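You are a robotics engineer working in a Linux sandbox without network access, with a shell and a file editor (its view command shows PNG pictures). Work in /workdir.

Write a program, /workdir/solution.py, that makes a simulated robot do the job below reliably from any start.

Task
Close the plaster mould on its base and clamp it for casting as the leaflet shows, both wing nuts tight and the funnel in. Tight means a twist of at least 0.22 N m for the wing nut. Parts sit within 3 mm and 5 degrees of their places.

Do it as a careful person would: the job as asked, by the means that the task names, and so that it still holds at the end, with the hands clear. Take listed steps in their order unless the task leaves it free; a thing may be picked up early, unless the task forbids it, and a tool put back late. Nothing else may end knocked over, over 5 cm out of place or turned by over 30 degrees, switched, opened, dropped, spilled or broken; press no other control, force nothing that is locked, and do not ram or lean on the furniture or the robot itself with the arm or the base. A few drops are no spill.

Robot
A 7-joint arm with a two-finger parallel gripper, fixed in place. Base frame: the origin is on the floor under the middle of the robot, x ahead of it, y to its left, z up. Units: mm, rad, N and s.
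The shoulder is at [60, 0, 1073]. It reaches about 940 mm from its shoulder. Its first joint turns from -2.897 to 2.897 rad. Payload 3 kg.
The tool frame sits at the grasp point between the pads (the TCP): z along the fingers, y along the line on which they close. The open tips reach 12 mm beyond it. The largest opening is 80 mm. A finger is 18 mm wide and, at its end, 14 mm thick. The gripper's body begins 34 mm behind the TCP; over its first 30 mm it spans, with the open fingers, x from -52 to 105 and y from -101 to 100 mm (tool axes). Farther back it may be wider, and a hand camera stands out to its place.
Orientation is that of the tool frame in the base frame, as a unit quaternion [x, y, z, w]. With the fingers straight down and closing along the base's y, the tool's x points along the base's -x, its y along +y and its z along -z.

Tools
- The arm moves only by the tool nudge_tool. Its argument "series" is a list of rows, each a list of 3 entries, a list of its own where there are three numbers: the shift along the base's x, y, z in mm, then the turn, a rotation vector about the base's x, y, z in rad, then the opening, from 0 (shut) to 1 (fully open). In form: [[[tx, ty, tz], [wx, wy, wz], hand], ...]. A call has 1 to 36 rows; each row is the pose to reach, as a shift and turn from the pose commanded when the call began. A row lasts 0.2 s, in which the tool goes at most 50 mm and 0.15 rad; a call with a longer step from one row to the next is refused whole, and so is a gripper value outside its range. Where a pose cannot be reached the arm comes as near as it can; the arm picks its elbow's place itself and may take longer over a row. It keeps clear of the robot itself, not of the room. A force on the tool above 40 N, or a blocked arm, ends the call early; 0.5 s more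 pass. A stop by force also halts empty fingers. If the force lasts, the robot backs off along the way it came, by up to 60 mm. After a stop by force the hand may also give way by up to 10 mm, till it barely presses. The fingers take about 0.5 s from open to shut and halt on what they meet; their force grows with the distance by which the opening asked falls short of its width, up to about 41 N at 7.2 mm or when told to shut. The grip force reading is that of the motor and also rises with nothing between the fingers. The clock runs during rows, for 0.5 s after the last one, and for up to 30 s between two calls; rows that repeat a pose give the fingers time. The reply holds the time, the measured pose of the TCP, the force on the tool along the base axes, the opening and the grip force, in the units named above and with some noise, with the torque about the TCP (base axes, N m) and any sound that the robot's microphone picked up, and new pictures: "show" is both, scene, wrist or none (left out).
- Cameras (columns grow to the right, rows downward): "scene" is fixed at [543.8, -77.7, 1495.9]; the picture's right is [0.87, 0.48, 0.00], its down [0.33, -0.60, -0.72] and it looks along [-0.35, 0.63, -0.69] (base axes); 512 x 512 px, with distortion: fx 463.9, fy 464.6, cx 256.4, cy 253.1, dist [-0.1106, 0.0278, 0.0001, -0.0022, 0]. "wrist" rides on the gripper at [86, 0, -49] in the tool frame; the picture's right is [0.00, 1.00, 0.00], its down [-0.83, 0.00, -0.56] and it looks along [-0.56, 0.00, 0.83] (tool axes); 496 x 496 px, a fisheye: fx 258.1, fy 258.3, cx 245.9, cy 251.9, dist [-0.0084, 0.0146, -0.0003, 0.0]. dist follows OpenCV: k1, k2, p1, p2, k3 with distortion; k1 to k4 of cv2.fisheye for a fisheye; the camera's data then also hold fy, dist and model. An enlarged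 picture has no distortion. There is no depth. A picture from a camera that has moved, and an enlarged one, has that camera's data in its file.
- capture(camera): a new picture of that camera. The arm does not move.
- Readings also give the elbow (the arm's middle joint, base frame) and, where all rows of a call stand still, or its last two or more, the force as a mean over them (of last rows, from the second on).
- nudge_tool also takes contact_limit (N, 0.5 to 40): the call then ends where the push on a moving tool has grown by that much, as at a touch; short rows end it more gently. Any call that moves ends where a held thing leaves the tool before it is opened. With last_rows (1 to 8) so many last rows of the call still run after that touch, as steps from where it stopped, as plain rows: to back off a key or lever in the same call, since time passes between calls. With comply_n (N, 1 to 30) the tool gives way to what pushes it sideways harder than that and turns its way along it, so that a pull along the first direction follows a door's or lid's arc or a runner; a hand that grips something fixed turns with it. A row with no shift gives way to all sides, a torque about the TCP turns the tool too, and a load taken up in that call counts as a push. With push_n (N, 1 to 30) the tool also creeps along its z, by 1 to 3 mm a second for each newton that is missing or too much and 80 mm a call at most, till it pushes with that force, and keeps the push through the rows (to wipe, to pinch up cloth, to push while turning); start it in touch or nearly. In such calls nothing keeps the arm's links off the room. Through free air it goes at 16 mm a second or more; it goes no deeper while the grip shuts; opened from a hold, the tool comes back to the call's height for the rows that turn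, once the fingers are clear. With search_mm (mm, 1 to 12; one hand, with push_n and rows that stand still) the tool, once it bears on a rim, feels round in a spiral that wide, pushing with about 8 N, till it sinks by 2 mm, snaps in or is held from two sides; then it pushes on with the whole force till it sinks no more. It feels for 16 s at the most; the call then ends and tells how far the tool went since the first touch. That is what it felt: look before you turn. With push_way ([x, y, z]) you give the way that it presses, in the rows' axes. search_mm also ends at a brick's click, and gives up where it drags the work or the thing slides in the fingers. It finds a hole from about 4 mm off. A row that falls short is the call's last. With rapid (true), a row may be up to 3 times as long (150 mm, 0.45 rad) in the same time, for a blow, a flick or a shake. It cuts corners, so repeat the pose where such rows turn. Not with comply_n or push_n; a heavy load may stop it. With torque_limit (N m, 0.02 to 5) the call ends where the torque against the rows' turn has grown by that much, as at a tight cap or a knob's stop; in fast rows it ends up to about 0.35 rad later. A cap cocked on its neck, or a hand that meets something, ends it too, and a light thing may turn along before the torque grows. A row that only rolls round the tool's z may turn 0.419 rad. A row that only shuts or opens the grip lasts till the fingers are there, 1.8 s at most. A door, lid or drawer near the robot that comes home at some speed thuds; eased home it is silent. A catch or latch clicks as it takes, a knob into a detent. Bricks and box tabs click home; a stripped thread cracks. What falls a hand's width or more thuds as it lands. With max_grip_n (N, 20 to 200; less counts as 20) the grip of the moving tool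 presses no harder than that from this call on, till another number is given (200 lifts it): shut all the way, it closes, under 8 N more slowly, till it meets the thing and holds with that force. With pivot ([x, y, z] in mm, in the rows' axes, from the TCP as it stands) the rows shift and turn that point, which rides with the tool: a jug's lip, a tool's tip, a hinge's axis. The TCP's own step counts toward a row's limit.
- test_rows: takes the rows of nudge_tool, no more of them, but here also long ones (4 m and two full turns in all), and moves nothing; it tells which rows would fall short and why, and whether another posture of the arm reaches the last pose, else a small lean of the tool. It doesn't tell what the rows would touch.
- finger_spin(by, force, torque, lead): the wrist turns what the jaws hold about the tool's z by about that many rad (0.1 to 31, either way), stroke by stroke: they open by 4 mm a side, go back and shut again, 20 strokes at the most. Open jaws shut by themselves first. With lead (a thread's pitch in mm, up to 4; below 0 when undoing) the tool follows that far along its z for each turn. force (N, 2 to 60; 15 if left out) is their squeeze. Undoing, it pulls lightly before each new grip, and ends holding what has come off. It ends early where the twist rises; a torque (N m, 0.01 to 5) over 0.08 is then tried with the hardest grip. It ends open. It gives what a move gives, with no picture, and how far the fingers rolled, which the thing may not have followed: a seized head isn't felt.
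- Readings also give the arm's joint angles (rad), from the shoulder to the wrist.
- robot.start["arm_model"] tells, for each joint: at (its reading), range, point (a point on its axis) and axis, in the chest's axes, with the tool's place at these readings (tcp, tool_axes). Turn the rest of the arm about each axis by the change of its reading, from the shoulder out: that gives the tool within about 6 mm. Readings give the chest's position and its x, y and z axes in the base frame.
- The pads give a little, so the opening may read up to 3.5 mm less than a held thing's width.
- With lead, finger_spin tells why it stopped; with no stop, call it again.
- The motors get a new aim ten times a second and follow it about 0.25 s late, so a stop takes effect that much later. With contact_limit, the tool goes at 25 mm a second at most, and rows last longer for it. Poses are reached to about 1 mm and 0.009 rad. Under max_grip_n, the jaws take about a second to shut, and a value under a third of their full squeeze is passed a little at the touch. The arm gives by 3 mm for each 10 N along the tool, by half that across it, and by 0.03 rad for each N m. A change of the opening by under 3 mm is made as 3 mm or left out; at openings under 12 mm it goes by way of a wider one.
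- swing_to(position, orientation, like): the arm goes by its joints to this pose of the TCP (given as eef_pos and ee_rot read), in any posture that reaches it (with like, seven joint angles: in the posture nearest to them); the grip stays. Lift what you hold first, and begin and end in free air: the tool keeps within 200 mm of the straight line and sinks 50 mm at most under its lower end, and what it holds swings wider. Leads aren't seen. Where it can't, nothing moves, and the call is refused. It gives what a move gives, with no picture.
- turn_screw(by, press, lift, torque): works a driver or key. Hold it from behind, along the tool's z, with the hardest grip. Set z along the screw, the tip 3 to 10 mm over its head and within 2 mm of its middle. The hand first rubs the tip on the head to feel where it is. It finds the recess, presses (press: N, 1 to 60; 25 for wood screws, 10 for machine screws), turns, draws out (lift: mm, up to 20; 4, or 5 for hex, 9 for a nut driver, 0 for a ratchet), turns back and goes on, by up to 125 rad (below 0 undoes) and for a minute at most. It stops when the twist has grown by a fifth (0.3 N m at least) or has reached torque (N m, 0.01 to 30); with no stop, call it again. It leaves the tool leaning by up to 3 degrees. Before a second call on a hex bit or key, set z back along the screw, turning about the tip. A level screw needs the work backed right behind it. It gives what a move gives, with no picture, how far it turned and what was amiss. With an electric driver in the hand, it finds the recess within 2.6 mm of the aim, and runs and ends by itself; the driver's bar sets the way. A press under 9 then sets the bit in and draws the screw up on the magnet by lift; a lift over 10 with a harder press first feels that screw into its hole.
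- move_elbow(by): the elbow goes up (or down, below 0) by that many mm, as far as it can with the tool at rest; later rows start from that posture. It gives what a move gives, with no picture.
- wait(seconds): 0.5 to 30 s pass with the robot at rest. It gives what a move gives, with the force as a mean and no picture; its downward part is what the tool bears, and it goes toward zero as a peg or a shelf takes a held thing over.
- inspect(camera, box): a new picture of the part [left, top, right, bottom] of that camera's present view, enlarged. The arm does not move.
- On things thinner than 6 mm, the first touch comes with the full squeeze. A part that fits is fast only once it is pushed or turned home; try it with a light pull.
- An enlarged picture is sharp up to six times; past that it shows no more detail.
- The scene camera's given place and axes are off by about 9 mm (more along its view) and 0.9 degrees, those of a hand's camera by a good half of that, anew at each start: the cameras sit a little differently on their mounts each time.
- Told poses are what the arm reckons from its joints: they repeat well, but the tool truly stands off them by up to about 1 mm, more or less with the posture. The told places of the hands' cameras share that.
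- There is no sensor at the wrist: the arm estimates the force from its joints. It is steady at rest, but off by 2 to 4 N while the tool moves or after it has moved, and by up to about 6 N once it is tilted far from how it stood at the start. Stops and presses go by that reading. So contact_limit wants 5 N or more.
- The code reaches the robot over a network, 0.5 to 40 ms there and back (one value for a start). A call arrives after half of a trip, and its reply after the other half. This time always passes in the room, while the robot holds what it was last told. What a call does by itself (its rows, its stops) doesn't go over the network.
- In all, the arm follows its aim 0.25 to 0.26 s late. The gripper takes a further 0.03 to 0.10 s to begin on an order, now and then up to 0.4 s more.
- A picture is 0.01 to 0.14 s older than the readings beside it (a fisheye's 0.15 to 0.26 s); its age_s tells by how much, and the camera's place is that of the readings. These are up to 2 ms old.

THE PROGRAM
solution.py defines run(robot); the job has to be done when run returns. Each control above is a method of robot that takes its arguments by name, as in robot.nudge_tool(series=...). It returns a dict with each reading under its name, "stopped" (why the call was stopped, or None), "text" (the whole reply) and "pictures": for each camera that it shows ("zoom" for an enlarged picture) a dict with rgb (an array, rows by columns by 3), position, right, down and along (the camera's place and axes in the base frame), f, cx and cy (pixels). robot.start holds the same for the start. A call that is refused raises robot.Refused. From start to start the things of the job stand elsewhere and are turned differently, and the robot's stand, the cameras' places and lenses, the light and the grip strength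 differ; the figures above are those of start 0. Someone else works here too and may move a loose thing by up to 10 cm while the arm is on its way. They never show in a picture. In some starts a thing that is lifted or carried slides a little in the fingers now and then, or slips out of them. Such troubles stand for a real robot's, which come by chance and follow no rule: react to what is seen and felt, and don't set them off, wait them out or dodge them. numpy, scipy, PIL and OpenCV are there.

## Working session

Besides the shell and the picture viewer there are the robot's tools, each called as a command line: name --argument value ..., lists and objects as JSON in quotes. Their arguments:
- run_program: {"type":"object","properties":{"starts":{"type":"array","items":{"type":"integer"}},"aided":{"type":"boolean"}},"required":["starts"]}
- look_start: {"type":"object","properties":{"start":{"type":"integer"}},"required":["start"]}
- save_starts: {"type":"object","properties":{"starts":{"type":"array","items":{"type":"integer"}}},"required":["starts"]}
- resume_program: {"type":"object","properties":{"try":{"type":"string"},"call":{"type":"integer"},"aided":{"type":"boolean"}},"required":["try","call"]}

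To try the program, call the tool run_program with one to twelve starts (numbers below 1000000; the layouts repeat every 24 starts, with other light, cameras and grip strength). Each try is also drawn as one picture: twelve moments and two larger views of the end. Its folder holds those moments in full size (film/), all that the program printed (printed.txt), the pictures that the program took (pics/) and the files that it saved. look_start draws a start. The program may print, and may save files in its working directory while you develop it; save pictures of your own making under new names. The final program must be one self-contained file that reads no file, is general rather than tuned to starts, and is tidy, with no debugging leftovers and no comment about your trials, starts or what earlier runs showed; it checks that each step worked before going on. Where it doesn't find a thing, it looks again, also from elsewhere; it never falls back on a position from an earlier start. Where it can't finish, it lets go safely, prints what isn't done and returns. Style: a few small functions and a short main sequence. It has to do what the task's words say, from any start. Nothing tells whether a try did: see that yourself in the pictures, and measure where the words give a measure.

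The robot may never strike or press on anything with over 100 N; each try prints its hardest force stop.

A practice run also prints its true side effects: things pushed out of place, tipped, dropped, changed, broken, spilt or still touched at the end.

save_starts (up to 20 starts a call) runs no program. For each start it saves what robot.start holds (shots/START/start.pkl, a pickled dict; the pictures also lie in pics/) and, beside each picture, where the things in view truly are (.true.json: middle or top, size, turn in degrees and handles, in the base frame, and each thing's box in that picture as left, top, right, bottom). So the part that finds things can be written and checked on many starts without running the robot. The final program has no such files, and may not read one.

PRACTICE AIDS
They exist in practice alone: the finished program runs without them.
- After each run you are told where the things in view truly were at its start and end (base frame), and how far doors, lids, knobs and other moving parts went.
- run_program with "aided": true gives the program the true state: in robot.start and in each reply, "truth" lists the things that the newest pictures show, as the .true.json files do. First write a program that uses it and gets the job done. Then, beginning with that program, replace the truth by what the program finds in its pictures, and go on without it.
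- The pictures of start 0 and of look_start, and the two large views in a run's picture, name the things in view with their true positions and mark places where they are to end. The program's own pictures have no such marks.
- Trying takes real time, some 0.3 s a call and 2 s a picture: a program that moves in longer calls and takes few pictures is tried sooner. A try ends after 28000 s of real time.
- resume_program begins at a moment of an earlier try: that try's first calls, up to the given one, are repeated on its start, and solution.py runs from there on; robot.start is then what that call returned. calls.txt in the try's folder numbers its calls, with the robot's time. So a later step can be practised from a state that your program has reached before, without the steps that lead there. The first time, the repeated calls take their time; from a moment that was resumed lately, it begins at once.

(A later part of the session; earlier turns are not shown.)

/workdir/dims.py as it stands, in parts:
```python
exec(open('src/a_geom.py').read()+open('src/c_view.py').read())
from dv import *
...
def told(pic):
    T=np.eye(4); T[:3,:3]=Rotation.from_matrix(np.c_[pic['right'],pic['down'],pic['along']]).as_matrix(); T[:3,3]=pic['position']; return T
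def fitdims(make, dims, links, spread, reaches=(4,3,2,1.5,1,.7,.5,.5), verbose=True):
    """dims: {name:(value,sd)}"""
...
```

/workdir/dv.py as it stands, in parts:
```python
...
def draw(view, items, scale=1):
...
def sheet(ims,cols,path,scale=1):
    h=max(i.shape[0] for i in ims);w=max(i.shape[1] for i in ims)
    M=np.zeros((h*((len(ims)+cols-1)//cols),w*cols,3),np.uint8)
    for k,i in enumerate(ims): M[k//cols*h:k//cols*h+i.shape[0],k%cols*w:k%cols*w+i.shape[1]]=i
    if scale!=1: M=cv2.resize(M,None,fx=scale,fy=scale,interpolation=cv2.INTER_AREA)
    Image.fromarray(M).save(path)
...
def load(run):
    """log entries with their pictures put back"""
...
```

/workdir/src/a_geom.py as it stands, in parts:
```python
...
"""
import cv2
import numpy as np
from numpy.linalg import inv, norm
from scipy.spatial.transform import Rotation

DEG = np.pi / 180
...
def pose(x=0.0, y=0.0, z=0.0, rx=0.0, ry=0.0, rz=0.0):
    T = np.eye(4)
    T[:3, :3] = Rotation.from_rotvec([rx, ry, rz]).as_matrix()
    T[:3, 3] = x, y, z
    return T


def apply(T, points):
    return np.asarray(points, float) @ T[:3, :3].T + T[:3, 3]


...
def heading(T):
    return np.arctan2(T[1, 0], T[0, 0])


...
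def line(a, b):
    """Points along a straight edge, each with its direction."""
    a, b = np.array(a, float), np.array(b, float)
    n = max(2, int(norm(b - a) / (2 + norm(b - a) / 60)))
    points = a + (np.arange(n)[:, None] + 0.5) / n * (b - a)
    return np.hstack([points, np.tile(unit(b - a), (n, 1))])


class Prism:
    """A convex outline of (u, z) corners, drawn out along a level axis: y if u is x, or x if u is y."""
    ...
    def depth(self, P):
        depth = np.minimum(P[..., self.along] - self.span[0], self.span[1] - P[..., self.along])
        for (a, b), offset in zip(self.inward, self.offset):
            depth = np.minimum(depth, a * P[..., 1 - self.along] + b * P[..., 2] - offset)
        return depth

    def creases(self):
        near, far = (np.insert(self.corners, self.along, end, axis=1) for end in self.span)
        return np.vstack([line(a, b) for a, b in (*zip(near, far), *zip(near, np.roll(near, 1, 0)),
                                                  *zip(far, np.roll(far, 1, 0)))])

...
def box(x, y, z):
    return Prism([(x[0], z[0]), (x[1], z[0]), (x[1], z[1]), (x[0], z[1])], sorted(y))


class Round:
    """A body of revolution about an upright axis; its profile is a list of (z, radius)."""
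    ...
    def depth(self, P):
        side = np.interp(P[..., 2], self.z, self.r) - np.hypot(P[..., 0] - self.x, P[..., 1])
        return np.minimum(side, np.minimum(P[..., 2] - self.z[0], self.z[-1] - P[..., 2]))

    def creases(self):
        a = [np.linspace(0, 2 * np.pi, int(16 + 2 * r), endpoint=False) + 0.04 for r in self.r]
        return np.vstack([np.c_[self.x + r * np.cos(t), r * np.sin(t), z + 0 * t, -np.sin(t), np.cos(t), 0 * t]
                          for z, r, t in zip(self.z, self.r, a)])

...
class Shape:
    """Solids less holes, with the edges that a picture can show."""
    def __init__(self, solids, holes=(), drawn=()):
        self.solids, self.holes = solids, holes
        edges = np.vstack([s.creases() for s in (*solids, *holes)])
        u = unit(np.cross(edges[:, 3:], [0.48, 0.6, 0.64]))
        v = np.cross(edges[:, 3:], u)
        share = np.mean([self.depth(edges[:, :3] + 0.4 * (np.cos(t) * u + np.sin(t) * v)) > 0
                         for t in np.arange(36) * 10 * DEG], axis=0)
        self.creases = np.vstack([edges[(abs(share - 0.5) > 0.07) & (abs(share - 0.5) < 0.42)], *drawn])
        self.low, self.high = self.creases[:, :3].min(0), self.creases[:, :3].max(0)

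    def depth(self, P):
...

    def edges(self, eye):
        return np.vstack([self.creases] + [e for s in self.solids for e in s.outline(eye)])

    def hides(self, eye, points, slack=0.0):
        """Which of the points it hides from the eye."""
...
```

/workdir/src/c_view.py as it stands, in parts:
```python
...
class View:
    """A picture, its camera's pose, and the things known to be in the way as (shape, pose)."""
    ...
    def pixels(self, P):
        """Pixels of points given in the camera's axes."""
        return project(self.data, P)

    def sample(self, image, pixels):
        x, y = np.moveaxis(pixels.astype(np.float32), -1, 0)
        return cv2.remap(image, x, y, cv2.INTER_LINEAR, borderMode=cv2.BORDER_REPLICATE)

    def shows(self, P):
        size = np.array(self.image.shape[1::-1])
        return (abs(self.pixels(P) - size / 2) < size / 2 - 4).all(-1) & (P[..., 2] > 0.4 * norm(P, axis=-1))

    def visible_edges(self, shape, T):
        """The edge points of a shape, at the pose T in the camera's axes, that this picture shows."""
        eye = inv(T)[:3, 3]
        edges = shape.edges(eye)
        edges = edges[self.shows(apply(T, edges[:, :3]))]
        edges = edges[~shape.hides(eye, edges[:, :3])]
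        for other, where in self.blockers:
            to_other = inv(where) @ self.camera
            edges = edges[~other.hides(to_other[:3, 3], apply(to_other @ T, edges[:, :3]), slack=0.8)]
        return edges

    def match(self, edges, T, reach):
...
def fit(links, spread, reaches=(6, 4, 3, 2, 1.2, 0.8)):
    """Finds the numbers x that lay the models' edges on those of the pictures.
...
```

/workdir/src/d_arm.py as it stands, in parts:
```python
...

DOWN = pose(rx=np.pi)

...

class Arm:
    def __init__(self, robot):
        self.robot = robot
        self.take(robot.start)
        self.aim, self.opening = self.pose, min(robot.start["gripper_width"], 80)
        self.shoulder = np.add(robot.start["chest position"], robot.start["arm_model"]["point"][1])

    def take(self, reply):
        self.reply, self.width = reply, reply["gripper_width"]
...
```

View /workdir/v/a.png

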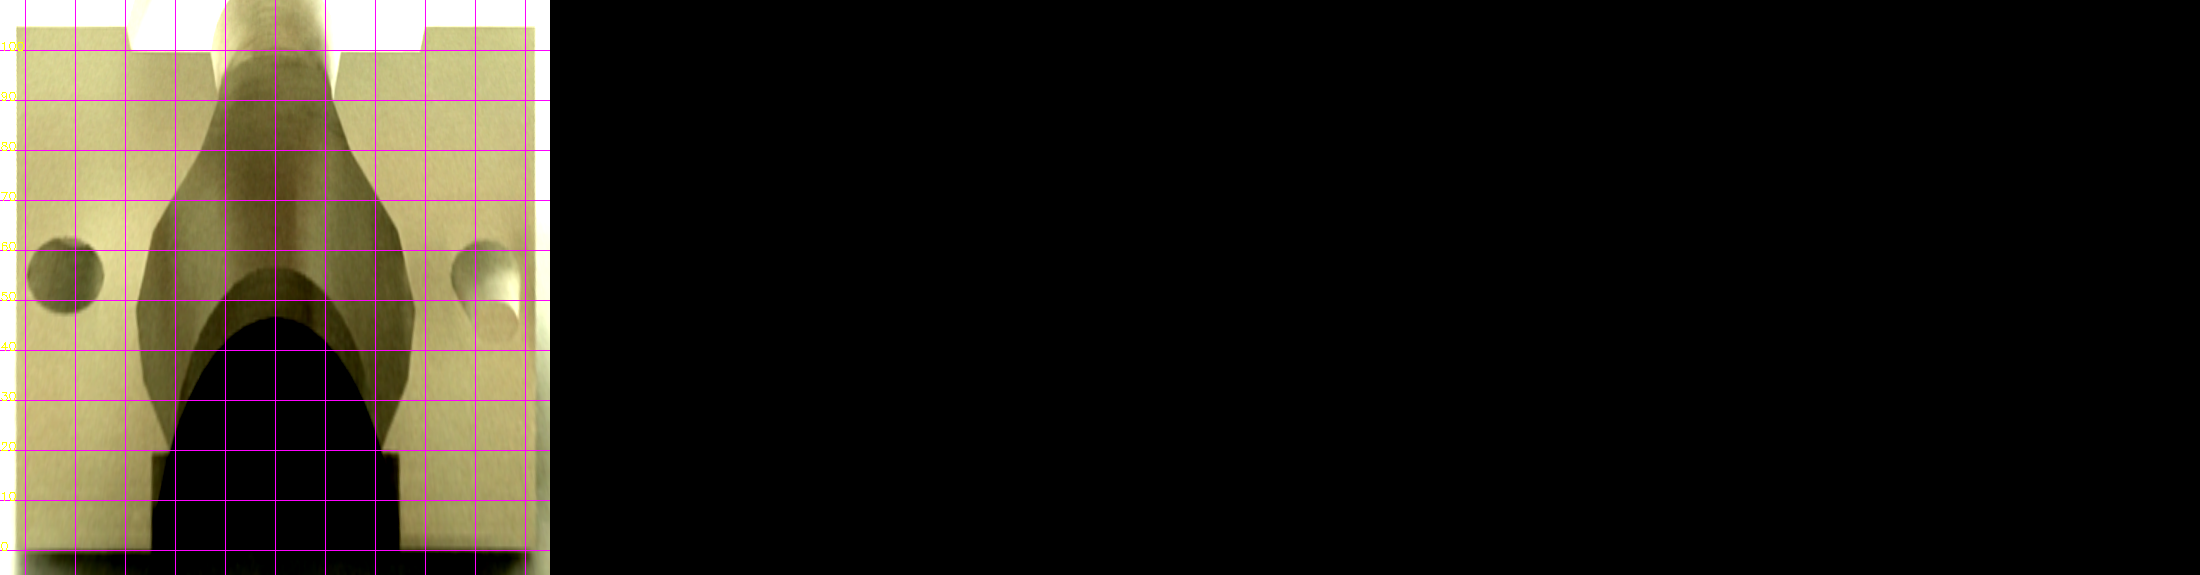

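```bash
cd /workdir && cat > src/b_parts.py <<'E'


# ---------------------------------------------------------------- the parts, each standing on z = 0

def bore(radius, height, x=0.0):
    return Round((-1, radius), (0, radius), (height, radius), (height + 1, radius), x=x)


STUD_X, SHOULDER_Z, STUD_TOP, SLAB = 78, 126, 154, 16
STUD = (-1, 7), (0, 7), (SHOULDER_Z, 7), (SHOULDER_Z + 0.01, 3.9), (STUD_TOP - 1, 3.9), (STUD_TOP, 2.9)
CAVITY = (19.51, 21), (34, 26.4), (48, 27.7), (64, 24.5), (80, 15), (90, 11.5), (100, 13)
PARTING = (0, 24.6), (19.5, 24.6), *CAVITY, (100.01, 28.75), (105, 29.75)
WING = (8, 2.4), (18.6, 9), (20, 20), (17.6, 23), (12.9, 23), (8, 12)

BASE = Shape([box((-100, 100), (-85, 85), (-SLAB, 0)), Round((-1, 6), (0, 6), (7, 6), (8.5, 4.5)),
              Round(*STUD, x=-STUD_X), Round(*STUD, x=STUD_X)])
PLUG = Shape([Round((0, 24), (18, 24), (18.01, 15), (21, 13))])
HALF = Shape([box((-52, 52), (0, 42), (0, 105))], [Round((-1, 24.6), *PARTING, (106, 29.75))],
             [line((s * r0, 0, z0), (s * r1, 0, z1)) for (z0, r0), (z1, r1) in zip(PARTING, PARTING[1:]) for s in (1, -1)])
YOKE = Shape([box((-8, 8), (-51.5, 51.5), (0, 47))],
             [box((-9, 9), (-42.5, 42.5), (-1, 33)), Prism([(-46, -1), (46, -1), (42.5, 9), (-42.5, 9)], (-9, 9), 0)],
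             [line((x, a * s, za), (x, b * s, zb)) for x in (-8, 8) for s in (1, -1)
              for a, za, b, zb in ((0, 33, 42.5, 33), (42.5, 33, 42.5, 9))])
COLLAR = Shape([Round((0, 26.5), (1.5, 28), (24.5, 28), (26, 26.5))], [bore(12.4, 26)])
BAR = Shape([box((-95, 95), (-19, 19), (0, 16))], [bore(4.75, 16, -STUD_X), bore(10, 16), bore(4.75, 16, STUD_X)])
NUT = Shape([Round((0, 9), (11, 9), (12, 8))] + [Prism(np.multiply(WING, (s, 1)), (-2, 2)) for s in (1, -1)],
            [bore(4.25, 12)])
FUNNEL = Shape([Round((-24, 8), (-0.01, 9.4), (0, 14), (2.8, 14), (2.81, 9.25), (28, 28), (40, 28))],
               [Round((4, 6.3), (28, 25.3), (40, 25.3), (41, 25.3))])
REST = Shape([box((-80, 80), (-22, 22), (0, 30))])
LEAFLET = Shape([Prism([(-96, 0), (96, 0), (36, 265)], (-210, 210), 0)])


def fingers(opening):
    """Both fingers in the tool's axes."""
    return Shape([Prism([(s * (opening / 2 + y), z) for y, z in outline], (-half, half), 0) for s in (1, -1)
                  for half, outline in ((9, ((0, 12), (14, 12), (14, -6), (0, -6))),
                                        (10.5, ((1, -6), (15, -6), (27, -24), (27, -34), (10, -34))))])


def pads(opening):
    """The dark faces of the fingers, as the hand camera sees them."""
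    return Shape([box((-9.6, 8.4), (s * (opening / 2 + 0.1), s * (opening / 2 + 9.5)), (-4.85, 10.55)) for s in (1, -1)])


PALM = Shape([box((-22, 22), (-102, 102), (-50, -34)), box((-30, 30), (-104, 104), (-105, -50)),
              box((-43, 43), (-90, 90), (-150, -100)), box((-55, 55), (-55, 55), (-290, -150)),
              box((-53, -28), (-18, 18), (-86, -44))])
CAMERA = Shape([box((72, 106), (-14, 14), (-76, -40)), box((25, 85), (-6, 6), (-96, -60))])
E
cat > src/c_search.py <<'E'


def edge_field(view, plane, grid):
    """The picture's edges as if they lay in a plane: strength up to 1, and the direction doubled."""
    P = apply(inv(view.camera) @ plane, grid)
    flat = cv2.GaussianBlur(view.sample(view.image, view.pixels(P)), (0, 0), 0.8)
    slope = cv2.Sobel(flat, -1, 1, 0, scale=1 / 8) + 1j * cv2.Sobel(flat, -1, 0, 1, scale=1 / 8)
    field = (slope ** 2).sum(2)
    field /= cv2.dilate(abs(field), np.ones((5, 5))) + (1.2 * view.grain) ** 2
    field = np.dstack([field.real, field.imag]) * view.shows(P)[..., None]
    return cv2.GaussianBlur(field, (0, 0), 1.0) - cv2.GaussianBlur(field, (0, 0), 3.0)


def search(views, shape, centre, reach, turns, count, cell=1.5):
    """The poses round a centre, within reach (x, y), at which the shape's level edges fit the pictures best."""
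    level = shape.creases[abs(shape.creases[:, 5]) < 0.2]
    rim = int(norm(level[:, :2], axis=1).max() / cell) + 2
    nx, ny = (int(r / cell) for r in reach)
    grid = np.dstack(np.meshgrid(np.arange(-nx - rim, nx + rim + 1), np.arange(-ny - rim, ny + rim + 1), [0])) * cell
    size = [cv2.getOptimalDFTSize(n) for n in grid.shape[:2]]
    layers = []
    while len(level):
        top = level[:, 2] > level[:, 2].max() - 3.1
        if top.sum() > 12:
            field = sum(edge_field(view, centre @ pose(z=level[top, 2].mean()), grid) for view in views)
            layers.append((level[top], fft.fft2(field[..., 0] + 1j * field[..., 1], size)))
        level = level[~top]
    scores = []
    for turn in turns:
        total = 0
        for edges, spectrum in layers:
            stencil = np.zeros(size, np.complex64)
            x, y = np.rint(apply(pose(rz=turn), edges[:, :3])[:, :2] / cell).astype(int).T + rim
            np.add.at(stencil, (y, x), -((edges[:, 3] + 1j * edges[:, 4]) * np.exp(1j * turn)) ** 2)
            total = total + spectrum * fft.fft2(stencil).conj()
        scores.append(fft.ifft2(total).real[:2 * ny + 1, :2 * nx + 1])
    scores, found = np.array(scores), []
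    y, x = np.ogrid[-ny:ny + 1, -nx:nx + 1]
    for _ in range(count):
        k, i, j = np.unravel_index(scores.argmax(), scores.shape)
        found.append(centre @ pose((j - nx) * cell, (i - ny) * cell, rz=turns[k]))
        scores[np.cos(turns - turns[k]) > 0.96] -= 1e3 * (np.hypot(x - j + nx, y - i + ny) < 4)
    return found
E
sed -i 's/^from scipy.spatial.transform import Rotation/from scipy import fft\nfrom scipy.spatial.transform import Rotation/' src/a_geom.py
cat > off.py <<'E'
import time
exec(open('dims.py').read()); exec(open('src/b_parts.py').read()); exec(open('src/c_search.py').read())
M0=pose(86,0,-48.3); M0[:3,:3]=Rotation.from_matrix(np.array([[0,1,0],[-.827,0,-.5622],[-.5622,0,.827]]).T).as_matrix()
def calib(st):
    L=load(f'007_start{st}')
    truth={}
    for n,k,r in L:
        for t in r.get('truth') or []: truth[(t['name'],round(t['centre'][0]/8),round(t['centre'][1]/8))]=t
    truth=list(truth.values())
    t=[t for t in truth if t['name']=='casting base'][0]
    B=pose(*t['centre'][:2],766,rz=t['yaw']*DEG); M=M0.copy()
    E=[(p,r['last']) for n,k,r in L[1:] for c,p in r['pictures'].items()][-13:]
    tools=[]
    for p,l in E:
        T=told(p)@inv(M0); T[:3,3]=l['eef_pos']; tools.append(T)
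    V=[View(p,T@M0) for (p,l),T in zip(E,tools)]
    use=[0,1,2,4,6,8,10]
    sp=[5,5,5,.01,.01,.01,3,3,2,.01]+[.3]*21
    for R in ((12,8,6,4,3,2,1.2,.8),(2,1.2,.8,.6)):
        links=[(V[k],BASE,lambda x,k=k,j=j: inv(pose(*x[10+3*j:13+3*j])@tools[k]@M@pose(*x[:6]))@B@pose(x[6],x[7],x[8],0,0,x[9])) for j,k in enumerate(use)]
        if R[0]<5: V[11].blockers=[]; links.append((V[11],pads(E[11][1]['gripper_width']),lambda x:inv(M@pose(*x[:6]))))
        x,s=fit(links,sp,R)
        M=M@pose(*x[:6]); B=B@pose(x[6],x[7],x[8],0,0,x[9])
        for v,T,(p,l) in zip(V,tools,E): v.camera=T@M; v.blockers=[(fingers(l['gripper_width']),T),(PALM,T)]
    print(st,M[:3,3],B[:3,3]-[*t['centre'][:2],766],round(s,2))
    return V,B,truth,L
KINDS={'plaster foot plug':(PLUG,0,1),'plaster mould half':(HALF,0,72),'mould yoke':(YOKE,0,36),'plaster collar':(COLLAR,0,1),'clamp bar':(BAR,0,72),'slip funnel':(FUNNEL,30,1),'wing nut':(NUT,30,18),'funnel rest':(REST,0,60),'leaflet':(LEAFLET,0,0)}
E
cat > t7.py <<'E'
exec(open('off.py').read())
import sys
for st in map(int,sys.argv[1:]):
    V,B,truth,L=calib(st); V=V[:3]
    for v in V: v.blockers.append((BASE,B))
    for name,(sh,z,n) in KINDS.items():
        t0=time.time()
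        turns=np.arange(n)/n*(2*np.pi if sh is HALF else np.pi)
        c=B@pose(z=z-16); reach=(400,240)
        if n==0: turns=np.arange(-25,26,1.)*DEG; c=c@pose(0,320); reach=(120,90)
        F=search(V,sh,c,reach,turns,8,cell=3 if n==0 else 2); t1=time.time()
        res=[]
        for T in F:
            x,s=fit([(v,sh,lambda x,v=v:inv(v.camera)@T@pose(x[0],x[1],rz=x[2])) for v in V],[4,4,.08],(5,3,2))
            T=T@pose(x[0],x[1],rz=x[2]); p=apply(T,[0,18.5 if sh is HALF else 0,0])
            d=min([(norm(p[:2]-t['centre'][:2])+(0 if n==1 else 20*abs(np.sin((heading(T)-t['yaw']*DEG)/(2 if sh is HALF else 1))))) for t in truth if t['name']==name]+[999])
            res.append(f'{s:.2f}'+(f'*{d:.0f}' if d<12 else ''))
        print(f'  {name[-10:]:10s} {t1-t0:.1f}+{time.time()-t1:.1f}s',' '.join(res))
E
(python3 t7.py 0 3 5 > v/o1.txt 2>&1 &  python3 t7.py 1 7 8 > v/o2.txt 2>&1; wait); cat v/o1.txt v/o2.txt
```

```text
0 [ 88.25  -2.81 -46.52] [-0.6  -0.92  2.7 ] 0.69
   foot plug 0.2+0.2s 0.30 0.56*2 0.28 0.26 0.27 0.28 0.25 0.29
  mould half 0.9+0.3s 0.60*2 0.25 0.23 0.26 0.19 0.19 0.26 0.25
  mould yoke 0.4+0.2s 0.40 0.41 0.41 0.42 0.43 0.42 0.36 0.41
  ter collar 0.1+0.2s 0.59*1 0.23 0.25 0.23 0.38 0.20 0.23 0.23
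  clamp bar  0.6+0.3s 0.79*1 0.79*1 0.30 0.28 0.28 0.27 0.28 0.27
  lip funnel 0.4+0.3s 0.55*1 0.22 0.25 0.24 0.23 0.20 0.22 0.23
  wing nut   0.3+0.2s 0.40 0.35 0.37 0.35 0.41 0.35 0.27 0.30
  unnel rest 0.5+0.2s 0.44 0.41 0.46 0.41 0.41 0.39 0.44 0.37
  leaflet    0.1+0.3s 0.27 0.24 0.26 0.28 0.27 0.30 0.25 0.25
3 [ 81.82   0.29 -44.01] [0.   0.38 0.73] 0.69
   foot plug 0.1+0.2s 0.30 0.53*1 0.28 0.32 0.28 0.26 0.27 0.25
  mould half 0.9+0.3s 0.64*1 0.68*0 0.19 0.21 0.20 0.23 0.22 0.27
  mould yoke 0.4+0.2s 0.32 0.37 0.36 0.29 0.62*0 0.34 0.31 0.30
  ter collar 0.1+0.3s 0.51*1 0.23 0.22 0.23 0.21 0.22 0.23 0.16
  clamp bar  0.6+0.3s 0.68*0 0.32*4 0.24 0.25 0.44*7 0.25 0.37 0.40
  lip funnel 0.4+0.3s 0.52*1 0.17 0.24 0.17 0.21 0.21 0.26*8 0.18
  wing nut   0.3+0.3s 0.58*7 0.53 0.64*2 0.51 0.50 0.50*10 0.52 0.53
  unnel rest 0.5+0.2s 0.43 0.39 0.50 0.46 0.44 0.47 0.47 0.34
  leaflet    0.1+0.3s 0.47*7 0.39 0.33 0.33 0.49 0.29 0.35 0.35
5 [ 85.22  -1.57 -40.6 ] [ 0.84  0.54 -0.25] 0.73
   foot plug 0.1+0.2s 0.33 0.31 0.65*1 0.31 0.30 0.31 0.32 0.31
  mould half 0.8+0.3s 0.64*1 0.56*1 0.39*9 0.20 0.19 0.36 0.30 0.22
  mould yoke 0.4+0.2s 0.25 0.22 0.21 0.21 0.37 0.37 0.21 0.20
  ter collar 0.2+0.3s 0.56*1 0.28 0.36 0.21 0.22 0.29 0.21 0.22
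  clamp bar  0.7+0.3s 0.66*2 0.65*2 0.45*10 0.45 0.43 0.41 0.30 0.27
  lip funnel 0.3+0.4s 0.58*2 0.34 0.26 0.25 0.25 0.22 0.30 0.24
  wing nut   0.2+0.3s 0.53*8 0.41 0.43 0.50 0.49 0.41 0.34 0.55*3
  unnel rest 0.5+0.2s 0.39 0.47 0.40 0.36 0.42 0.36 0.33 0.34
  leaflet    0.1+0.3s 0.47*9 0.49 0.32 0.34 0.39 0.46*3 0.35 0.33
1 [ 82.74   1.88 -51.86] [-0.34 -0.1   0.34] 0.74
   foot plug 0.1+0.2s 0.70*1 0.30 0.31 0.26 0.31 0.33 0.28 0.30
  mould half 1.0+0.3s 0.72*1 0.71*2 0.34*10 0.39*9 0.33 0.17 0.30 0.21
  mould yoke 0.4+0.2s 0.80*1 0.63*9 0.65*9 0.56 0.49 0.43 0.51 0.43
  ter collar 0.1+0.2s 0.62*0 0.24 0.24 0.18 0.27 0.23 0.33*6 0.24
  clamp bar  0.6+0.3s 0.75*1 0.31 0.37 0.39 0.30 0.31 0.49*10 0.31
  lip funnel 0.3+0.3s 0.59*0 0.25 0.23 0.25 0.17 0.25 0.26 0.21
  wing nut   0.2+0.3s 0.53 0.58*6 0.54 0.58*10 0.53 0.56 0.71*1 0.55
  unnel rest 0.5+0.2s 0.75*1 0.37 0.38 0.37 0.38 0.35 0.35 0.28
  leaflet    0.1+0.2s 0.55*4 0.50 0.40 0.40 0.43 0.36 0.45 0.50*12
7 [ 86.21   1.36 -51.78] [-1.06 -0.11 -0.05] 0.76
   foot plug 0.2+0.4s 0.70*1 0.36 0.32 0.32 0.35 0.35 0.40 0.41
  mould half 1.0+0.3s 0.71*2 0.70*2 0.19 0.26 0.29 0.28 0.23 0.28
  mould yoke 0.4+0.2s 0.78*1 0.62*9 0.15 0.23 0.30 0.58*8 0.11 0.11
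  ter collar 0.1+0.3s 0.64*1 0.28 0.36 0.29 0.28 0.24 0.42 0.23
  clamp bar  0.7+0.3s 0.76*0 0.35 0.42*9 0.40 0.32 0.28 0.48*12 0.34
  lip funnel 0.3+0.3s 0.58*2 0.32 0.15 0.29 0.21 0.20 0.35 0.21
  wing nut   0.3+0.3s 0.59*9 0.57*10 0.67*2 0.53 0.57 0.57 0.56 0.56
  unnel rest 0.5+0.2s 0.35 0.36 0.40 0.38 0.29 0.39 0.40 0.38
  leaflet    0.1+0.3s 0.26 0.21 0.24 0.32 0.30 0.34 0.27 0.21
8 [ 78.78  -1.94 -45.44] [-0.9   0.25 -0.2 ] 0.76
   foot plug 0.2+0.4s 0.32 0.67*2 0.30 0.30 0.32 0.33 0.31 0.29
  mould half 1.0+0.5s 0.69*1 0.71*1 0.41*5 0.30 0.37 0.34 0.35 0.23
  mould yoke 0.6+0.3s 0.54 0.50 0.50 0.52 0.55 0.46 0.48 0.44
  ter collar 0.2+0.3s 0.62*1 0.27 0.27 0.24 0.25 0.38 0.22 0.31
  clamp bar  0.6+0.3s 0.77*1 0.77*1 0.45 0.47 0.23 0.21 0.50*7 0.40
  lip funnel 0.3+0.3s 0.62*1 0.29 0.23 0.25 0.30 0.31 0.23 0.31*6
  wing nut   0.3+0.3s 0.32 0.29 0.30 0.29 0.34 0.33 0.33 0.31
  unnel rest 0.5+0.2s 0.46 0.44 0.50 0.40 0.45 0.51 0.41 0.46
  leaflet    0.2+0.3s 0.53*12 0.53 0.40 0.43 0.34 0.40 0.31 0.27
```

```bash
cd /workdir && cat > t8.py <<'E'
exec(open('off.py').read())
out=[]
for st in (1,7,0):
    V,B,truth,L=calib(st)
    t=[t for t in truth if t['name']=='leaflet'][0]; P=pose(*t['centre'][:2],750,rz=t['yaw']*DEG)
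    def leaf(w,a,b,h,z0): return Shape([Prism([(a,z0),(96,0),(b,h)],(-w,w),0)])
    W=[V[k] for k in(0,1,2,5,7)]
    x,sh=fitdims(leaf,dict(w=(210,3),a=(-96,3),b=(36,20),h=(265,3),z0=(1,1)),[(v,lambda x,v=v:inv(v.camera)@P@pose(x[0],x[1],rz=x[2])) for v in W],[1,1,.01],(20,15,10,6,4,3,2))
    out+=[draw(v,[(sh,P@pose(x[0],x[1],rz=x[2]))]) for v in W[:2]]+[draw(V[11],[(pads(40),V[11].camera@inv(V[11].camera)@V[11].blockers[1][1])]) if 0 else V[11].data['rgb'],V[4].data['rgb']]
sheet(out,4,'v/a.png',.8)
E
python3 t8.py
```

```text
1 [ 82.74   1.88 -51.86] [-0.34 -0.1   0.34] 0.74
   w=210.42±0.38 a=-97.61±1.08 b=54.65±2.12 h=264.63±1.56 z0=-0.08±0.56 | med miss 0.504 sup 0.73
7 [ 86.21   1.36 -51.78] [-1.06 -0.11 -0.05] 0.76
   w=210.54±0.30 a=-97.90±1.13 b=54.01±2.28 h=264.18±0.52 z0=0.19±0.60 | med miss 0.485 sup 0.61
0 [ 88.25  -2.81 -46.52] [-0.6  -0.92  2.7 ] 0.69
   w=210.25±0.30 a=-97.08±1.11 b=49.87±1.97 h=266.11±0.60 z0=0.94±0.58 | med miss 0.698 sup 0.57
```

View /workdir/v/a.png

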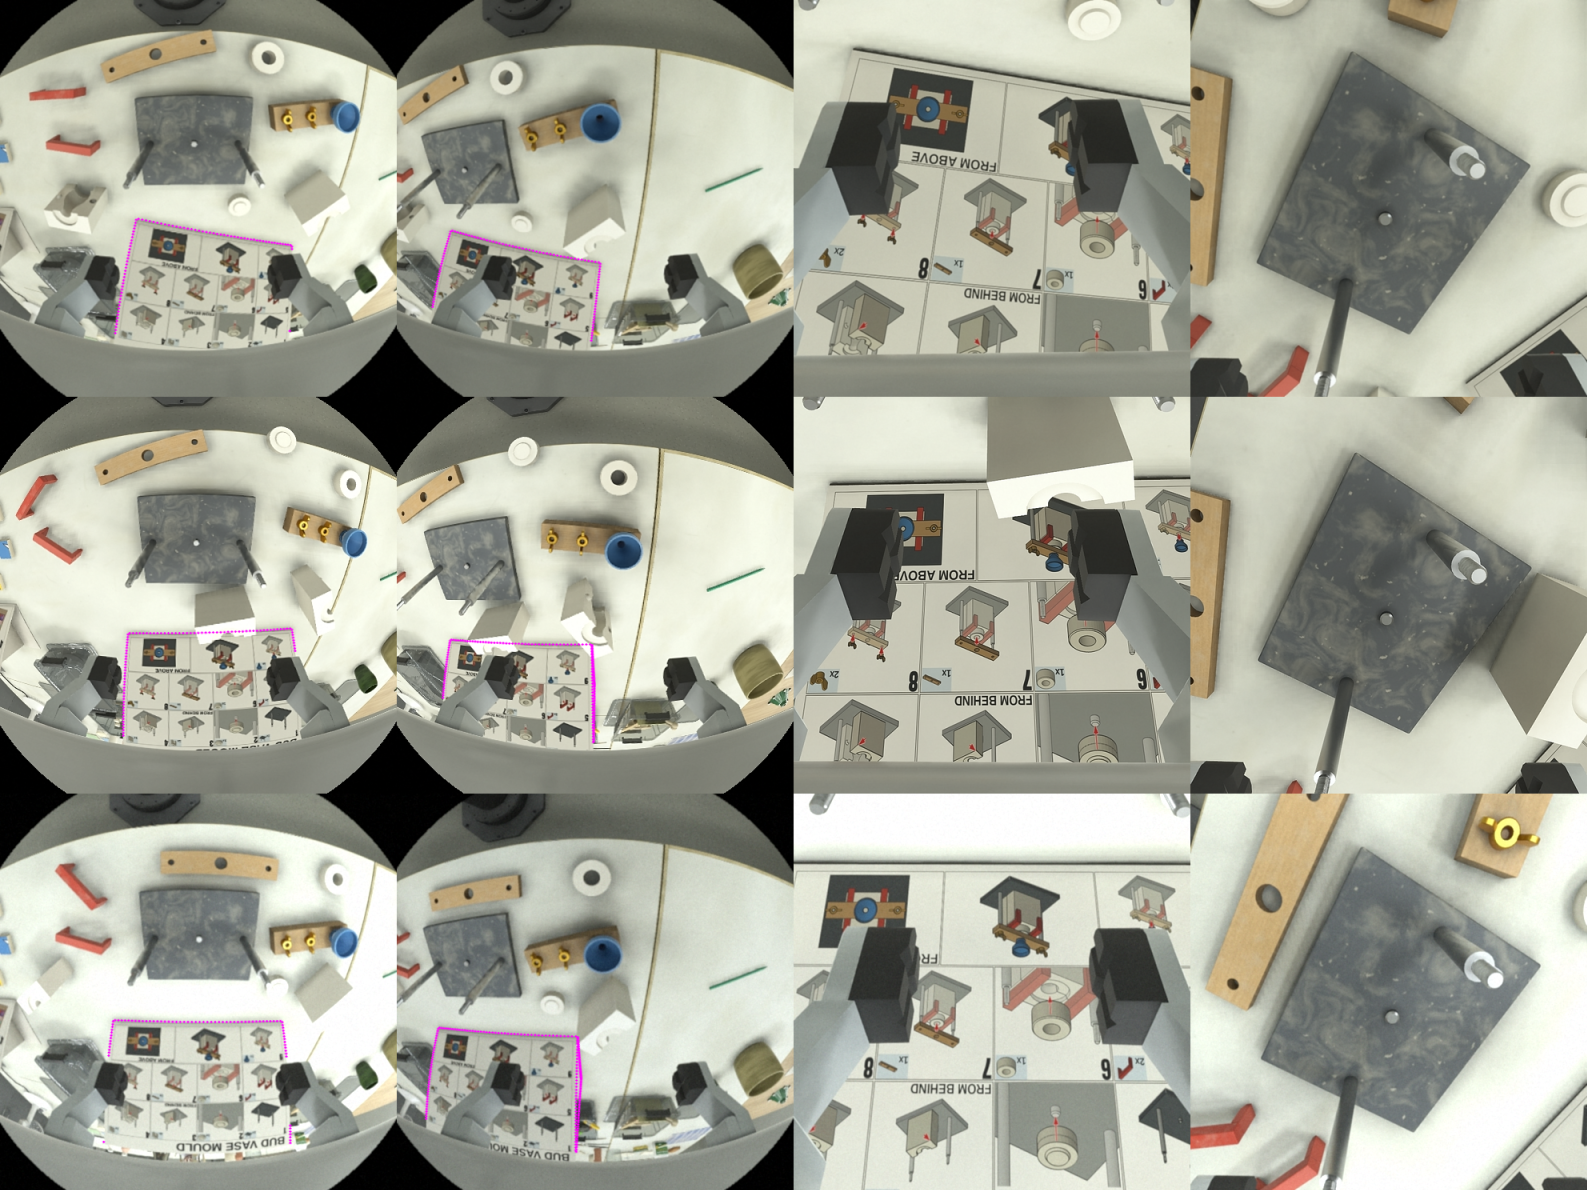

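```bash
cd /workdir && sed -i 's/Prism(\[(-96, 0), (96, 0), (36, 265)\]/Prism([(-97, 0), (96, 0), (53, 265)]/' src/b_parts.py && cat > t9.py <<'E'
exec(open('off.py').read())
out=[]
for st in (0,1,3,5,7,8):
    V,B,truth,L=calib(st)
    v=V[11]; T=v.blockers[1][1]; v.blockers=[]
    w=[r['gripper_width'] for n,k,r in L if 'gripper_width' in r][-2]
    x,s=fit([(v,pads(w),lambda x:inv(v.camera)@T@pose(*x))],[2,2,2],(4,3,2,1.5,1,.7,.5)); print('   ',w,x,s)
    out.append(draw(v,[(pads(w),T@pose(*x))])[100:400])
sheet(out,3,'v/a.png')
E
python3 t9.py
```

```text
0 [ 88.25  -2.81 -46.52] [-0.6  -0.92  2.7 ] 0.69
    40.0 [ 0.11  0.12 -1.25] 0.739785136741203
1 [ 82.74   1.88 -51.86] [-0.34 -0.1   0.34] 0.74
    40.0 [-1.01 -0.35  0.49] 0.7291685138126006
3 [ 81.82   0.29 -44.01] [0.   0.38 0.73] 0.69
    40.1 [ 0.03  0.02 -0.07] 0.748433635646906
5 [ 85.22  -1.57 -40.6 ] [ 0.84  0.54 -0.25] 0.73
    39.9 [ 0.16  0.02 -0.09] 0.7573447881089881
7 [ 86.21   1.36 -51.78] [-1.06 -0.11 -0.05] 0.76
    40.2 [-0.06  0.05  0.  ] 0.7518583384567296
8 [ 78.78  -1.94 -45.44] [-0.9   0.25 -0.2 ] 0.76
    40.0 [ 0.12  0.07 -0.08] 0.7594530714722165
```

View /workdir/v/a.png

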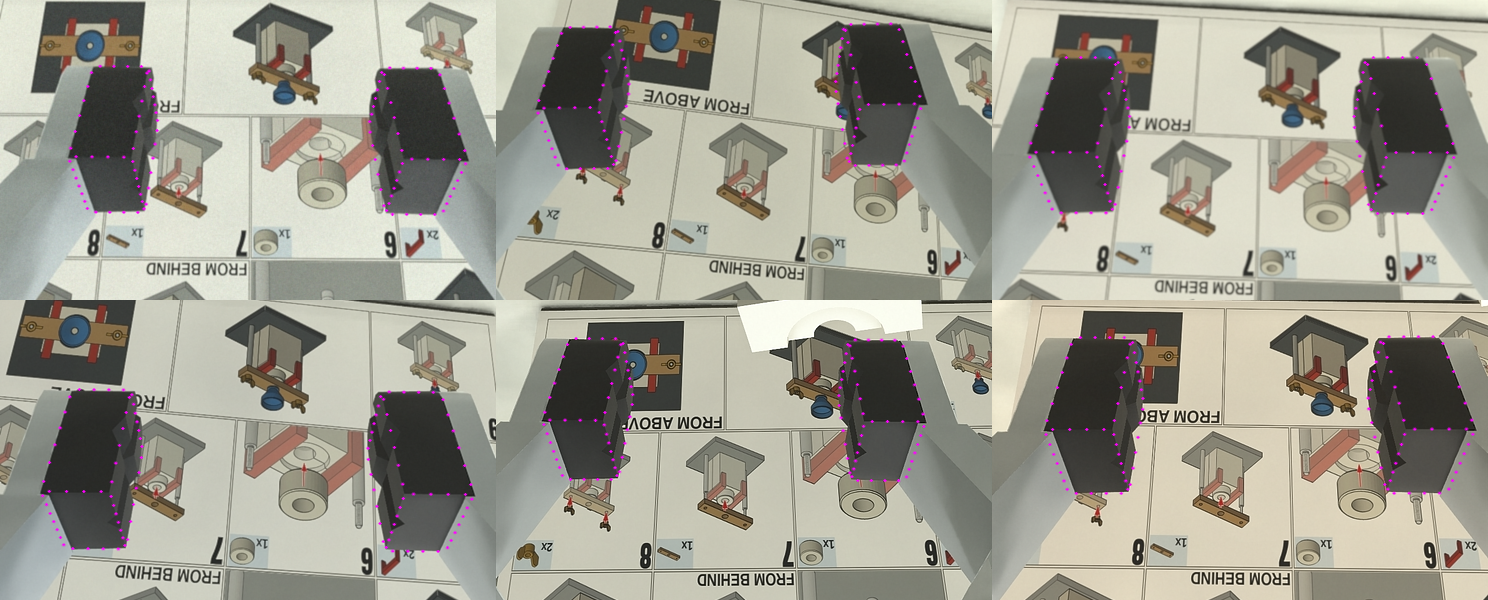

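```bash
cd /workdir && python3 - <<'E'
s=open('src/a_geom.py').read()
s=s.replace('''import cv2
import numpy''','''from collections import namedtuple
from functools import lru_cache

import cv2
import numpy''')
s=s.replace('''        self.low, self.high = self.creases[:, :3].min(0), self.creases[:, :3].max(0)
''','''        self.skin = np.vstack([edges] + [e for s in solids for eye in np.eye(3)[:2] * 1e4 for e in s.outline(eye)])[:, :3]
        self.skin = self.skin[self.depth(self.skin) > -0.1]
        self.low, self.high = self.skin.min(0), self.skin.max(0)
        cloud = np.random.default_rng(0).uniform(self.low, self.high, (1500, 3))
        self.core = cloud[self.depth(cloud) > 1][:150]
''')
s+='''

def gap(a, where_a, b, where_b):
    """About how far apart two shapes are, 30 at the most; below 0 where they overlap."""
    least = 30.0
    for one, other, T in ((a, b, inv(where_b) @ where_a), (b, a, inv(where_a) @ where_b)):
        if other.depth_of_box(apply(T, (one.low + one.high) / 2)) < -norm(one.high - one.low) / 2 - least:
            break
        P = apply(T, one.skin)
        P = P[other.depth_of_box(P) > -least]
        least = min(least, -other.depth(P).max(initial=-least))
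    return least
'''
s=s.replace('''    def edges(self, eye):''','''    def depth_of_box(self, P):
        return np.minimum(P - self.low, self.high - P).min(-1)

    def edges(self, eye):''')
open('src/a_geom.py','w').write(s)

s=open('src/b_parts.py').read()
s=s.replace('def fingers(opening):','@lru_cache\ndef fingers(opening):')
s=s.replace('STUD_X, SHOULDER_Z, STUD_TOP, SLAB = 78, 126, 154, 16','TABLE, SLAB, STUD_X, SHOULDER_Z, STUD_TOP = 750, 16, 78, 126, 154')
s+='''MOUNT = pose(86, 0, -48.3) @ pose(ry=-34.2 * DEG) @ pose(rz=90 * DEG)
DOWN = pose(rx=np.pi)


def tool_at(point, towards, pitch=0.0):
    """Fingers down at a point, the camera's side turned to a heading; a pitch below 0 lowers the camera."""
    return pose(*point, rz=towards) @ DOWN @ pose(ry=pitch)


Grip = namedtuple("Grip", "tool width opening cost")
Kind = namedtuple("Kind", "name shape colour turns grips", defaults=[()])


def grips(width, play, points, headings, pitches=(0, 12, -12, 24, -24, 36, -36), cost=0.0):
    """Ways to hold a part; a pitched hand is raised so that its fingertips come no lower."""
    return [Grip(pose(z=9 * abs(np.sin(p * DEG)) + 12 * np.cos(p * DEG) - 12) @ tool_at(point, h * DEG, p * DEG),
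                 width, width + 2 * play, cost + abs(p) / 8 + i / 2)
            for i, point in enumerate(points) for h in headings for p in pitches]


# Colours are ranges of hue (degrees), saturation and brightness (the table's is 1).
WHITE, SLATE = ((-180, 180), (0, 0.33), (0.3, 9)), ((-180, 180), (0, 0.33), (0, 0.68))
RED, BLUE = ((-20, 20), (0.35, 1), (0.1, 9)), ((-175, -115), (0.25, 1), (0.05, 9))
WOOD, BRASS = ((18, 55), (0.28, 0.8), (0.1, 9)), ((22, 65), (0.55, 1), (0.1, 9))
ROUND = range(0, 360, 15)

base = Kind("base", BASE, SLATE, np.arange(0, 180, 3))
leaflet = Kind("leaflet", LEAFLET, WHITE, np.arange(-30, 31, 1.5))
rest = Kind("rest", REST, WOOD, np.arange(0, 180, 3))
plug = Kind("plug", PLUG, WHITE, np.zeros(1), grips(48, 5, [(0, 0, 14.5)], ROUND))
half = Kind("mould half", HALF, WHITE, np.arange(0, 360, 5), grips(34, 9, [(0, 25, 99)], (0, 180), (0,)))
yoke = Kind("yoke", YOKE, RED, np.arange(0, 180, 5), grips(16, 6, [(0, 33, 47), (0, -33, 47)], (90, 270)))
collar = Kind("collar", COLLAR, WHITE, np.zeros(1), grips(56, 5, [(0, 0, 19.5)], ROUND))
bar = Kind("bar", BAR, WOOD, np.arange(0, 180, 2.5), grips(38, 4, [(x, 0, 14.5) for x in (0, 24, -24)], (0, 180)))
nut = Kind("wing nut", NUT, BRASS, np.arange(0, 180, 10), grips(18, 4, [(0, 0, 14)], (0, 180), (0,)))
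funnel = Kind("funnel", FUNNEL, BLUE, np.zeros(1), grips(56, 5, [(0, 0, 38)], ROUND))
'''
open('src/b_parts.py','w').write(s)

s=open('src/d_arm.py').read()
s=s[:s.index('DOWN = pose')]+s[s.index('class Arm:'):]
open('src/d_arm.py','w').write(s)

s=open('src/c_view.py').read()
s=s.replace('''    def visible_edges(self, shape, T):
        """The edge points of a shape, at the pose T in the camera's axes, that this picture shows."""
        eye = inv(T)[:3, 3]
        edges = shape.edges(eye)
        edges = edges[self.shows(apply(T, edges[:, :3]))]
        edges = edges[~shape.hides(eye, edges[:, :3])]
        for other, where in self.blockers:
            to_other = inv(where) @ self.camera
            edges = edges[~other.hides(to_other[:3, 3], apply(to_other @ T, edges[:, :3]), slack=0.8)]
        return edges
''','''    def tinted(self, colour):
        """1 where the picture has this colour."""
        hue, saturation, value = np.moveaxis(cv2.cvtColor(cv2.blur(self.image, (3, 3)), cv2.COLOR_RGB2HSV), -1, 0)
        values = (hue + 180) % 360 - 180, saturation, value / np.percentile(value[::4, ::4], 90)
        return np.all([(low <= v) & (v <= high) for v, (low, high) in zip(values, colour)], axis=0).astype(np.float32)

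    def uncovered(self, points, T):
        """Those of the points, at the pose T in the camera's axes, that nothing else hides."""
        points = points[self.shows(apply(T, points[:, :3]))]
        for other, where in self.blockers:
            to_other = inv(where) @ self.camera
            points = points[~other.hides(to_other[:3, 3], apply(to_other @ T, points[:, :3]), slack=0.8)]
        return points

    def visible_edges(self, shape, T):
        eye = inv(T)[:3, 3]
        edges = self.uncovered(shape.edges(eye), T)
        return edges[~shape.hides(eye, edges[:, :3])]
''')
open('src/c_view.py','w').write(s)

s=open('src/c_search.py').read()
s=s.replace('def edge_field(view, plane, grid):','def edge_field(view, tint, plane, grid):')
s=s.replace('''    flat = cv2.GaussianBlur(view.sample(view.image, view.pixels(P)), (0, 0), 0.8)''','''    at = view.pixels(P)
    flat = cv2.GaussianBlur(view.sample(view.image, at), (0, 0), 0.8)''')
s=s.replace('''    field = np.dstack([field.real, field.imag]) * view.shows(P)[..., None]
''','''    field *= view.shows(P) * cv2.dilate(view.sample(tint, at), np.ones((5, 5)))
    field = np.dstack([field.real, field.imag])
''')
s=s.replace('def search(views, shape, centre, reach, turns, count, cell=1.5):','def search(views, shape, colour, turns, centre, reach, count=12):')
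s=s.replace('''    level = shape.creases[abs(shape.creases[:, 5]) < 0.2]
''','''    level, tints = shape.creases[abs(shape.creases[:, 5]) < 0.2], [view.tinted(colour) for view in views]
    cell = np.clip(np.sqrt(norm(shape.high - shape.low)) / 6, 1.2, 4)
''')
s=s.replace('field = sum(edge_field(view, centre @ pose(z=level[top, 2].mean()), grid) for view in views)','plane = centre @ pose(z=level[top, 2].mean())\n            field = sum(edge_field(view, tint, plane, grid) for view, tint in zip(views, tints))')
s+='''

LEVEL = 4, 4, 0.01, 1e-4, 1e-4, 0.08


def refine(views, kind, guess, spread=LEVEL, reaches=(5, 3, 2, 1.2)):
    """Fits a pose near a guess; returns it with a score, from 0 to 1, for its edges and its colour."""
    x, support = fit([(v, kind.shape, lambda x, v=v: inv(v.camera) @ guess @ pose(*x)) for v in views], spread, reaches)
    found, tints, seen = guess @ pose(*x), [0.0], 0
    for view in views:
        T = inv(view.camera) @ found
        core = view.uncovered(kind.shape.core, T)
        seen += len(view.visible_edges(kind.shape, T))
        if len(core):
            tints.extend(view.sample(view.tinted(kind.colour), view.pixels(apply(T, core))[None])[0])
    return found, support * min(1, 1.4 * np.mean(tints)) * min(1, 6 * seen / len(kind.shape.creases))
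'''
open('src/c_search.py','w').write(s)

s=open('off.py').read()
s=s.replace("    use=[0,1,2,4,6,8,10]\n","    use=[0,1,2,4,6,8,10]\n    x,s=fit([(V[11],pads(40),lambda x:inv(M@pose(*x)))],[5,5,5],(12,8,5,3,2,1,.7)); M=M@pose(*x)\n")
s=s.replace("sp=[5,5,5,","sp=[2,2,2,")
s=s[:s.index('KINDS=')]+"KINDS={'leaflet':leaflet,'funnel rest':rest,'clamp bar':bar,'plaster mould half':half,'slip funnel':funnel,'mould yoke':yoke,'plaster collar':collar,'plaster foot plug':plug,'wing nut':nut}\n"
open('off.py','w').write(s)
E
cat > t7.py <<'E'
exec(open('off.py').read())
import sys
print(MOUNT.round(3)[:3].tolist())
for st in map(int,sys.argv[1:]):
    V,B,truth,L=calib(st); V=V[:3]
    for v in V: v.blockers.append((BASE,B))
    known=[(BASE,B)]
    for name,k in KINDS.items():
        t0=time.time(); sh=k.shape
        c=B@pose(z=-16); reach=(400,240)
        if k is leaflet: c=c@pose(0,320); reach=(120,90)
        if k in(nut,funnel): c=R@pose(z=30); reach=(80,16)
        F=search(V,sh,k.colour,k.turns*DEG,c,reach); t1=time.time()
        res=sorted([refine(V,k,T) for T in F],key=lambda r:-r[1]); out=[]; n=2 if k in(half,yoke,nut) else 1
        for T,s in res:
            if min(gap(sh,T@pose(z=3),*o) for o in known if o[0] is not REST or k is not funnel)<-3: continue
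            if n>0:
                n-=1; known.append((sh,T))
                if k is rest: R=T
                for v in V: v.blockers.append((sh,T))
            p=apply(T,[0,18.5 if sh is HALF else 0,0])
            d=min([(norm(p[:2]-t['centre'][:2])+(0 if len(k.turns)==1 else 20*abs(np.sin((heading(T)-t['yaw']*DEG)/(2 if sh is HALF else 1))))) for t in truth if t['name']==name]+[999])
            out.append(f'{s:.2f}'+(f'*{d:.0f}' if d<20 else ''))
        print(f'  {name[-10:]:10s} {t1-t0:.1f}+{time.time()-t1:.1f}s',' '.join(out[:4]))
E
(python3 t7.py 0 3 5 > v/o1.txt 2>&1 &  python3 t7.py 1 7 8 > v/o2.txt 2>&1; wait); cat v/o1.txt v/o2.txt
```

```text
[[0.0, -0.827, -0.562, 86.0], [1.0, 0.0, 0.0, 0.0], [0.0, -0.562, 0.827, -48.3]]
0 [ 88.26  -2.81 -46.55] [-0.6  -0.93  2.72] 0.69
  leaflet    0.1+1.4s 0.49*10 0.49*14 0.40 0.38
  unnel rest 0.7+1.1s 0.72*1 0.00 0.00 0.00
  clamp bar  0.6+1.4s 0.79*1 0.79*1
  mould half 0.9+1.4s 0.60*1 0.26 0.20 0.19
  lip funnel 0.0+1.0s 0.56*1 0.12 0.02
  mould yoke 0.7+1.1s 0.72*1 0.68*2
  ter collar 0.3+1.3s 0.59*1
   foot plug 0.4+1.3s 0.55*2
  wing nut   0.0+1.4s 0.69*1 0.64*1 0.56*8 0.54*11
3 [ 81.82   0.29 -44.01] [0.01 0.38 0.72] 0.69
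  leaflet    0.1+1.1s 0.50*12 0.38 0.37 0.33
  unnel rest 0.6+1.1s 0.50 0.47 0.46 0.43
  clamp bar  0.7+1.3s 
  mould half 1.2+1.7s 0.68*0 0.64*1
  lip funnel 0.1+1.7s 0.00 0.00 0.00 0.00
  mould yoke 0.9+1.3s 0.68*2 0.62*1
  ter collar 0.4+1.9s 0.51*1 0.31 0.21
   foot plug 0.4+1.3s 0.53*1
  wing nut   0.1+2.0s 0.00 0.00 0.00 0.00
5 [ 85.24  -1.61 -41.66] [0.78 0.54 0.76] 0.73
  leaflet    0.1+1.5s 0.48*5 0.39 0.37 0.37
  unnel rest 0.6+1.2s 0.38
  clamp bar  0.7+1.3s 
  mould half 1.3+1.7s 0.64*1 0.56*1 0.30 0.22
  lip funnel 0.1+1.8s 0.00 0.00 0.00 0.00
  mould yoke 0.9+1.4s 0.58*2 0.50*1 0.16
  ter collar 0.4+1.7s 0.57*1 0.56*0 0.34 0.19
   foot plug 0.5+1.2s 0.72*1
  wing nut   0.1+1.5s 0.03 0.01 0.01 0.01
[[0.0, -0.827, -0.562, 86.0], [1.0, 0.0, 0.0, 0.0], [0.0, -0.562, 0.827, -48.3]]
1 [ 82.75   1.88 -51.87] [-0.34 -0.1   0.35] 0.74
  leaflet    0.2+1.1s 0.69*2 0.42 0.41
  unnel rest 0.5+0.7s 0.75*1 0.39 0.38 0.38
  clamp bar  0.5+1.1s 0.75*1
  mould half 1.1+1.3s 0.72*1 0.71*2 0.24 0.19
  lip funnel 0.0+1.0s 0.61*0 0.14 0.13
  mould yoke 0.7+1.1s 0.80*1
  ter collar 0.3+1.5s 0.62*0 0.31 0.15
   foot plug 0.4+1.6s 0.70*1
  wing nut   0.1+1.6s 0.74*1 0.69*2 0.58*7 0.57*7
7 [ 86.21   1.36 -51.78] [-1.06 -0.11 -0.05] 0.76
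  leaflet    0.2+1.4s 0.44*10 0.29
  unnel rest 0.7+1.1s 0.70*2 0.39 0.38 0.36
  clamp bar  0.7+1.6s 0.76*0
  mould half 1.3+1.9s 0.71*2 0.70*2 0.26 0.24
  lip funnel 0.1+1.0s 0.60*2 0.27 0.20 0.06
  mould yoke 0.7+1.1s 0.82*0 0.78*1 0.10*17
  ter collar 0.4+1.7s 0.64*1 0.35 0.34 0.16
   foot plug 0.5+1.6s 0.70*1
  wing nut   0.1+1.5s 0.68*1 0.67*2 0.58*7 0.57*8
8 [ 78.73  -1.95 -45.44] [-0.9   0.25 -0.31] 0.77
  leaflet    0.2+2.1s 0.52*7 0.40 0.39 0.38
  unnel rest 0.7+1.2s 0.74*1 0.50 0.49 0.46
  clamp bar  0.6+1.6s 0.78*1 0.78*1
  mould half 1.3+1.8s 0.71*1 0.70*1 0.32
  lip funnel 0.1+1.4s 0.66*1 0.22 0.09
  mould yoke 0.9+1.3s 0.68*2 0.67*2
  ter collar 0.4+1.8s 0.63*1 0.21 0.20
   foot plug 0.5+1.6s 0.72*2 0.24
  wing nut   0.1+1.2s 0.75*1 0.71*1 0.61*8 0.60*8
```

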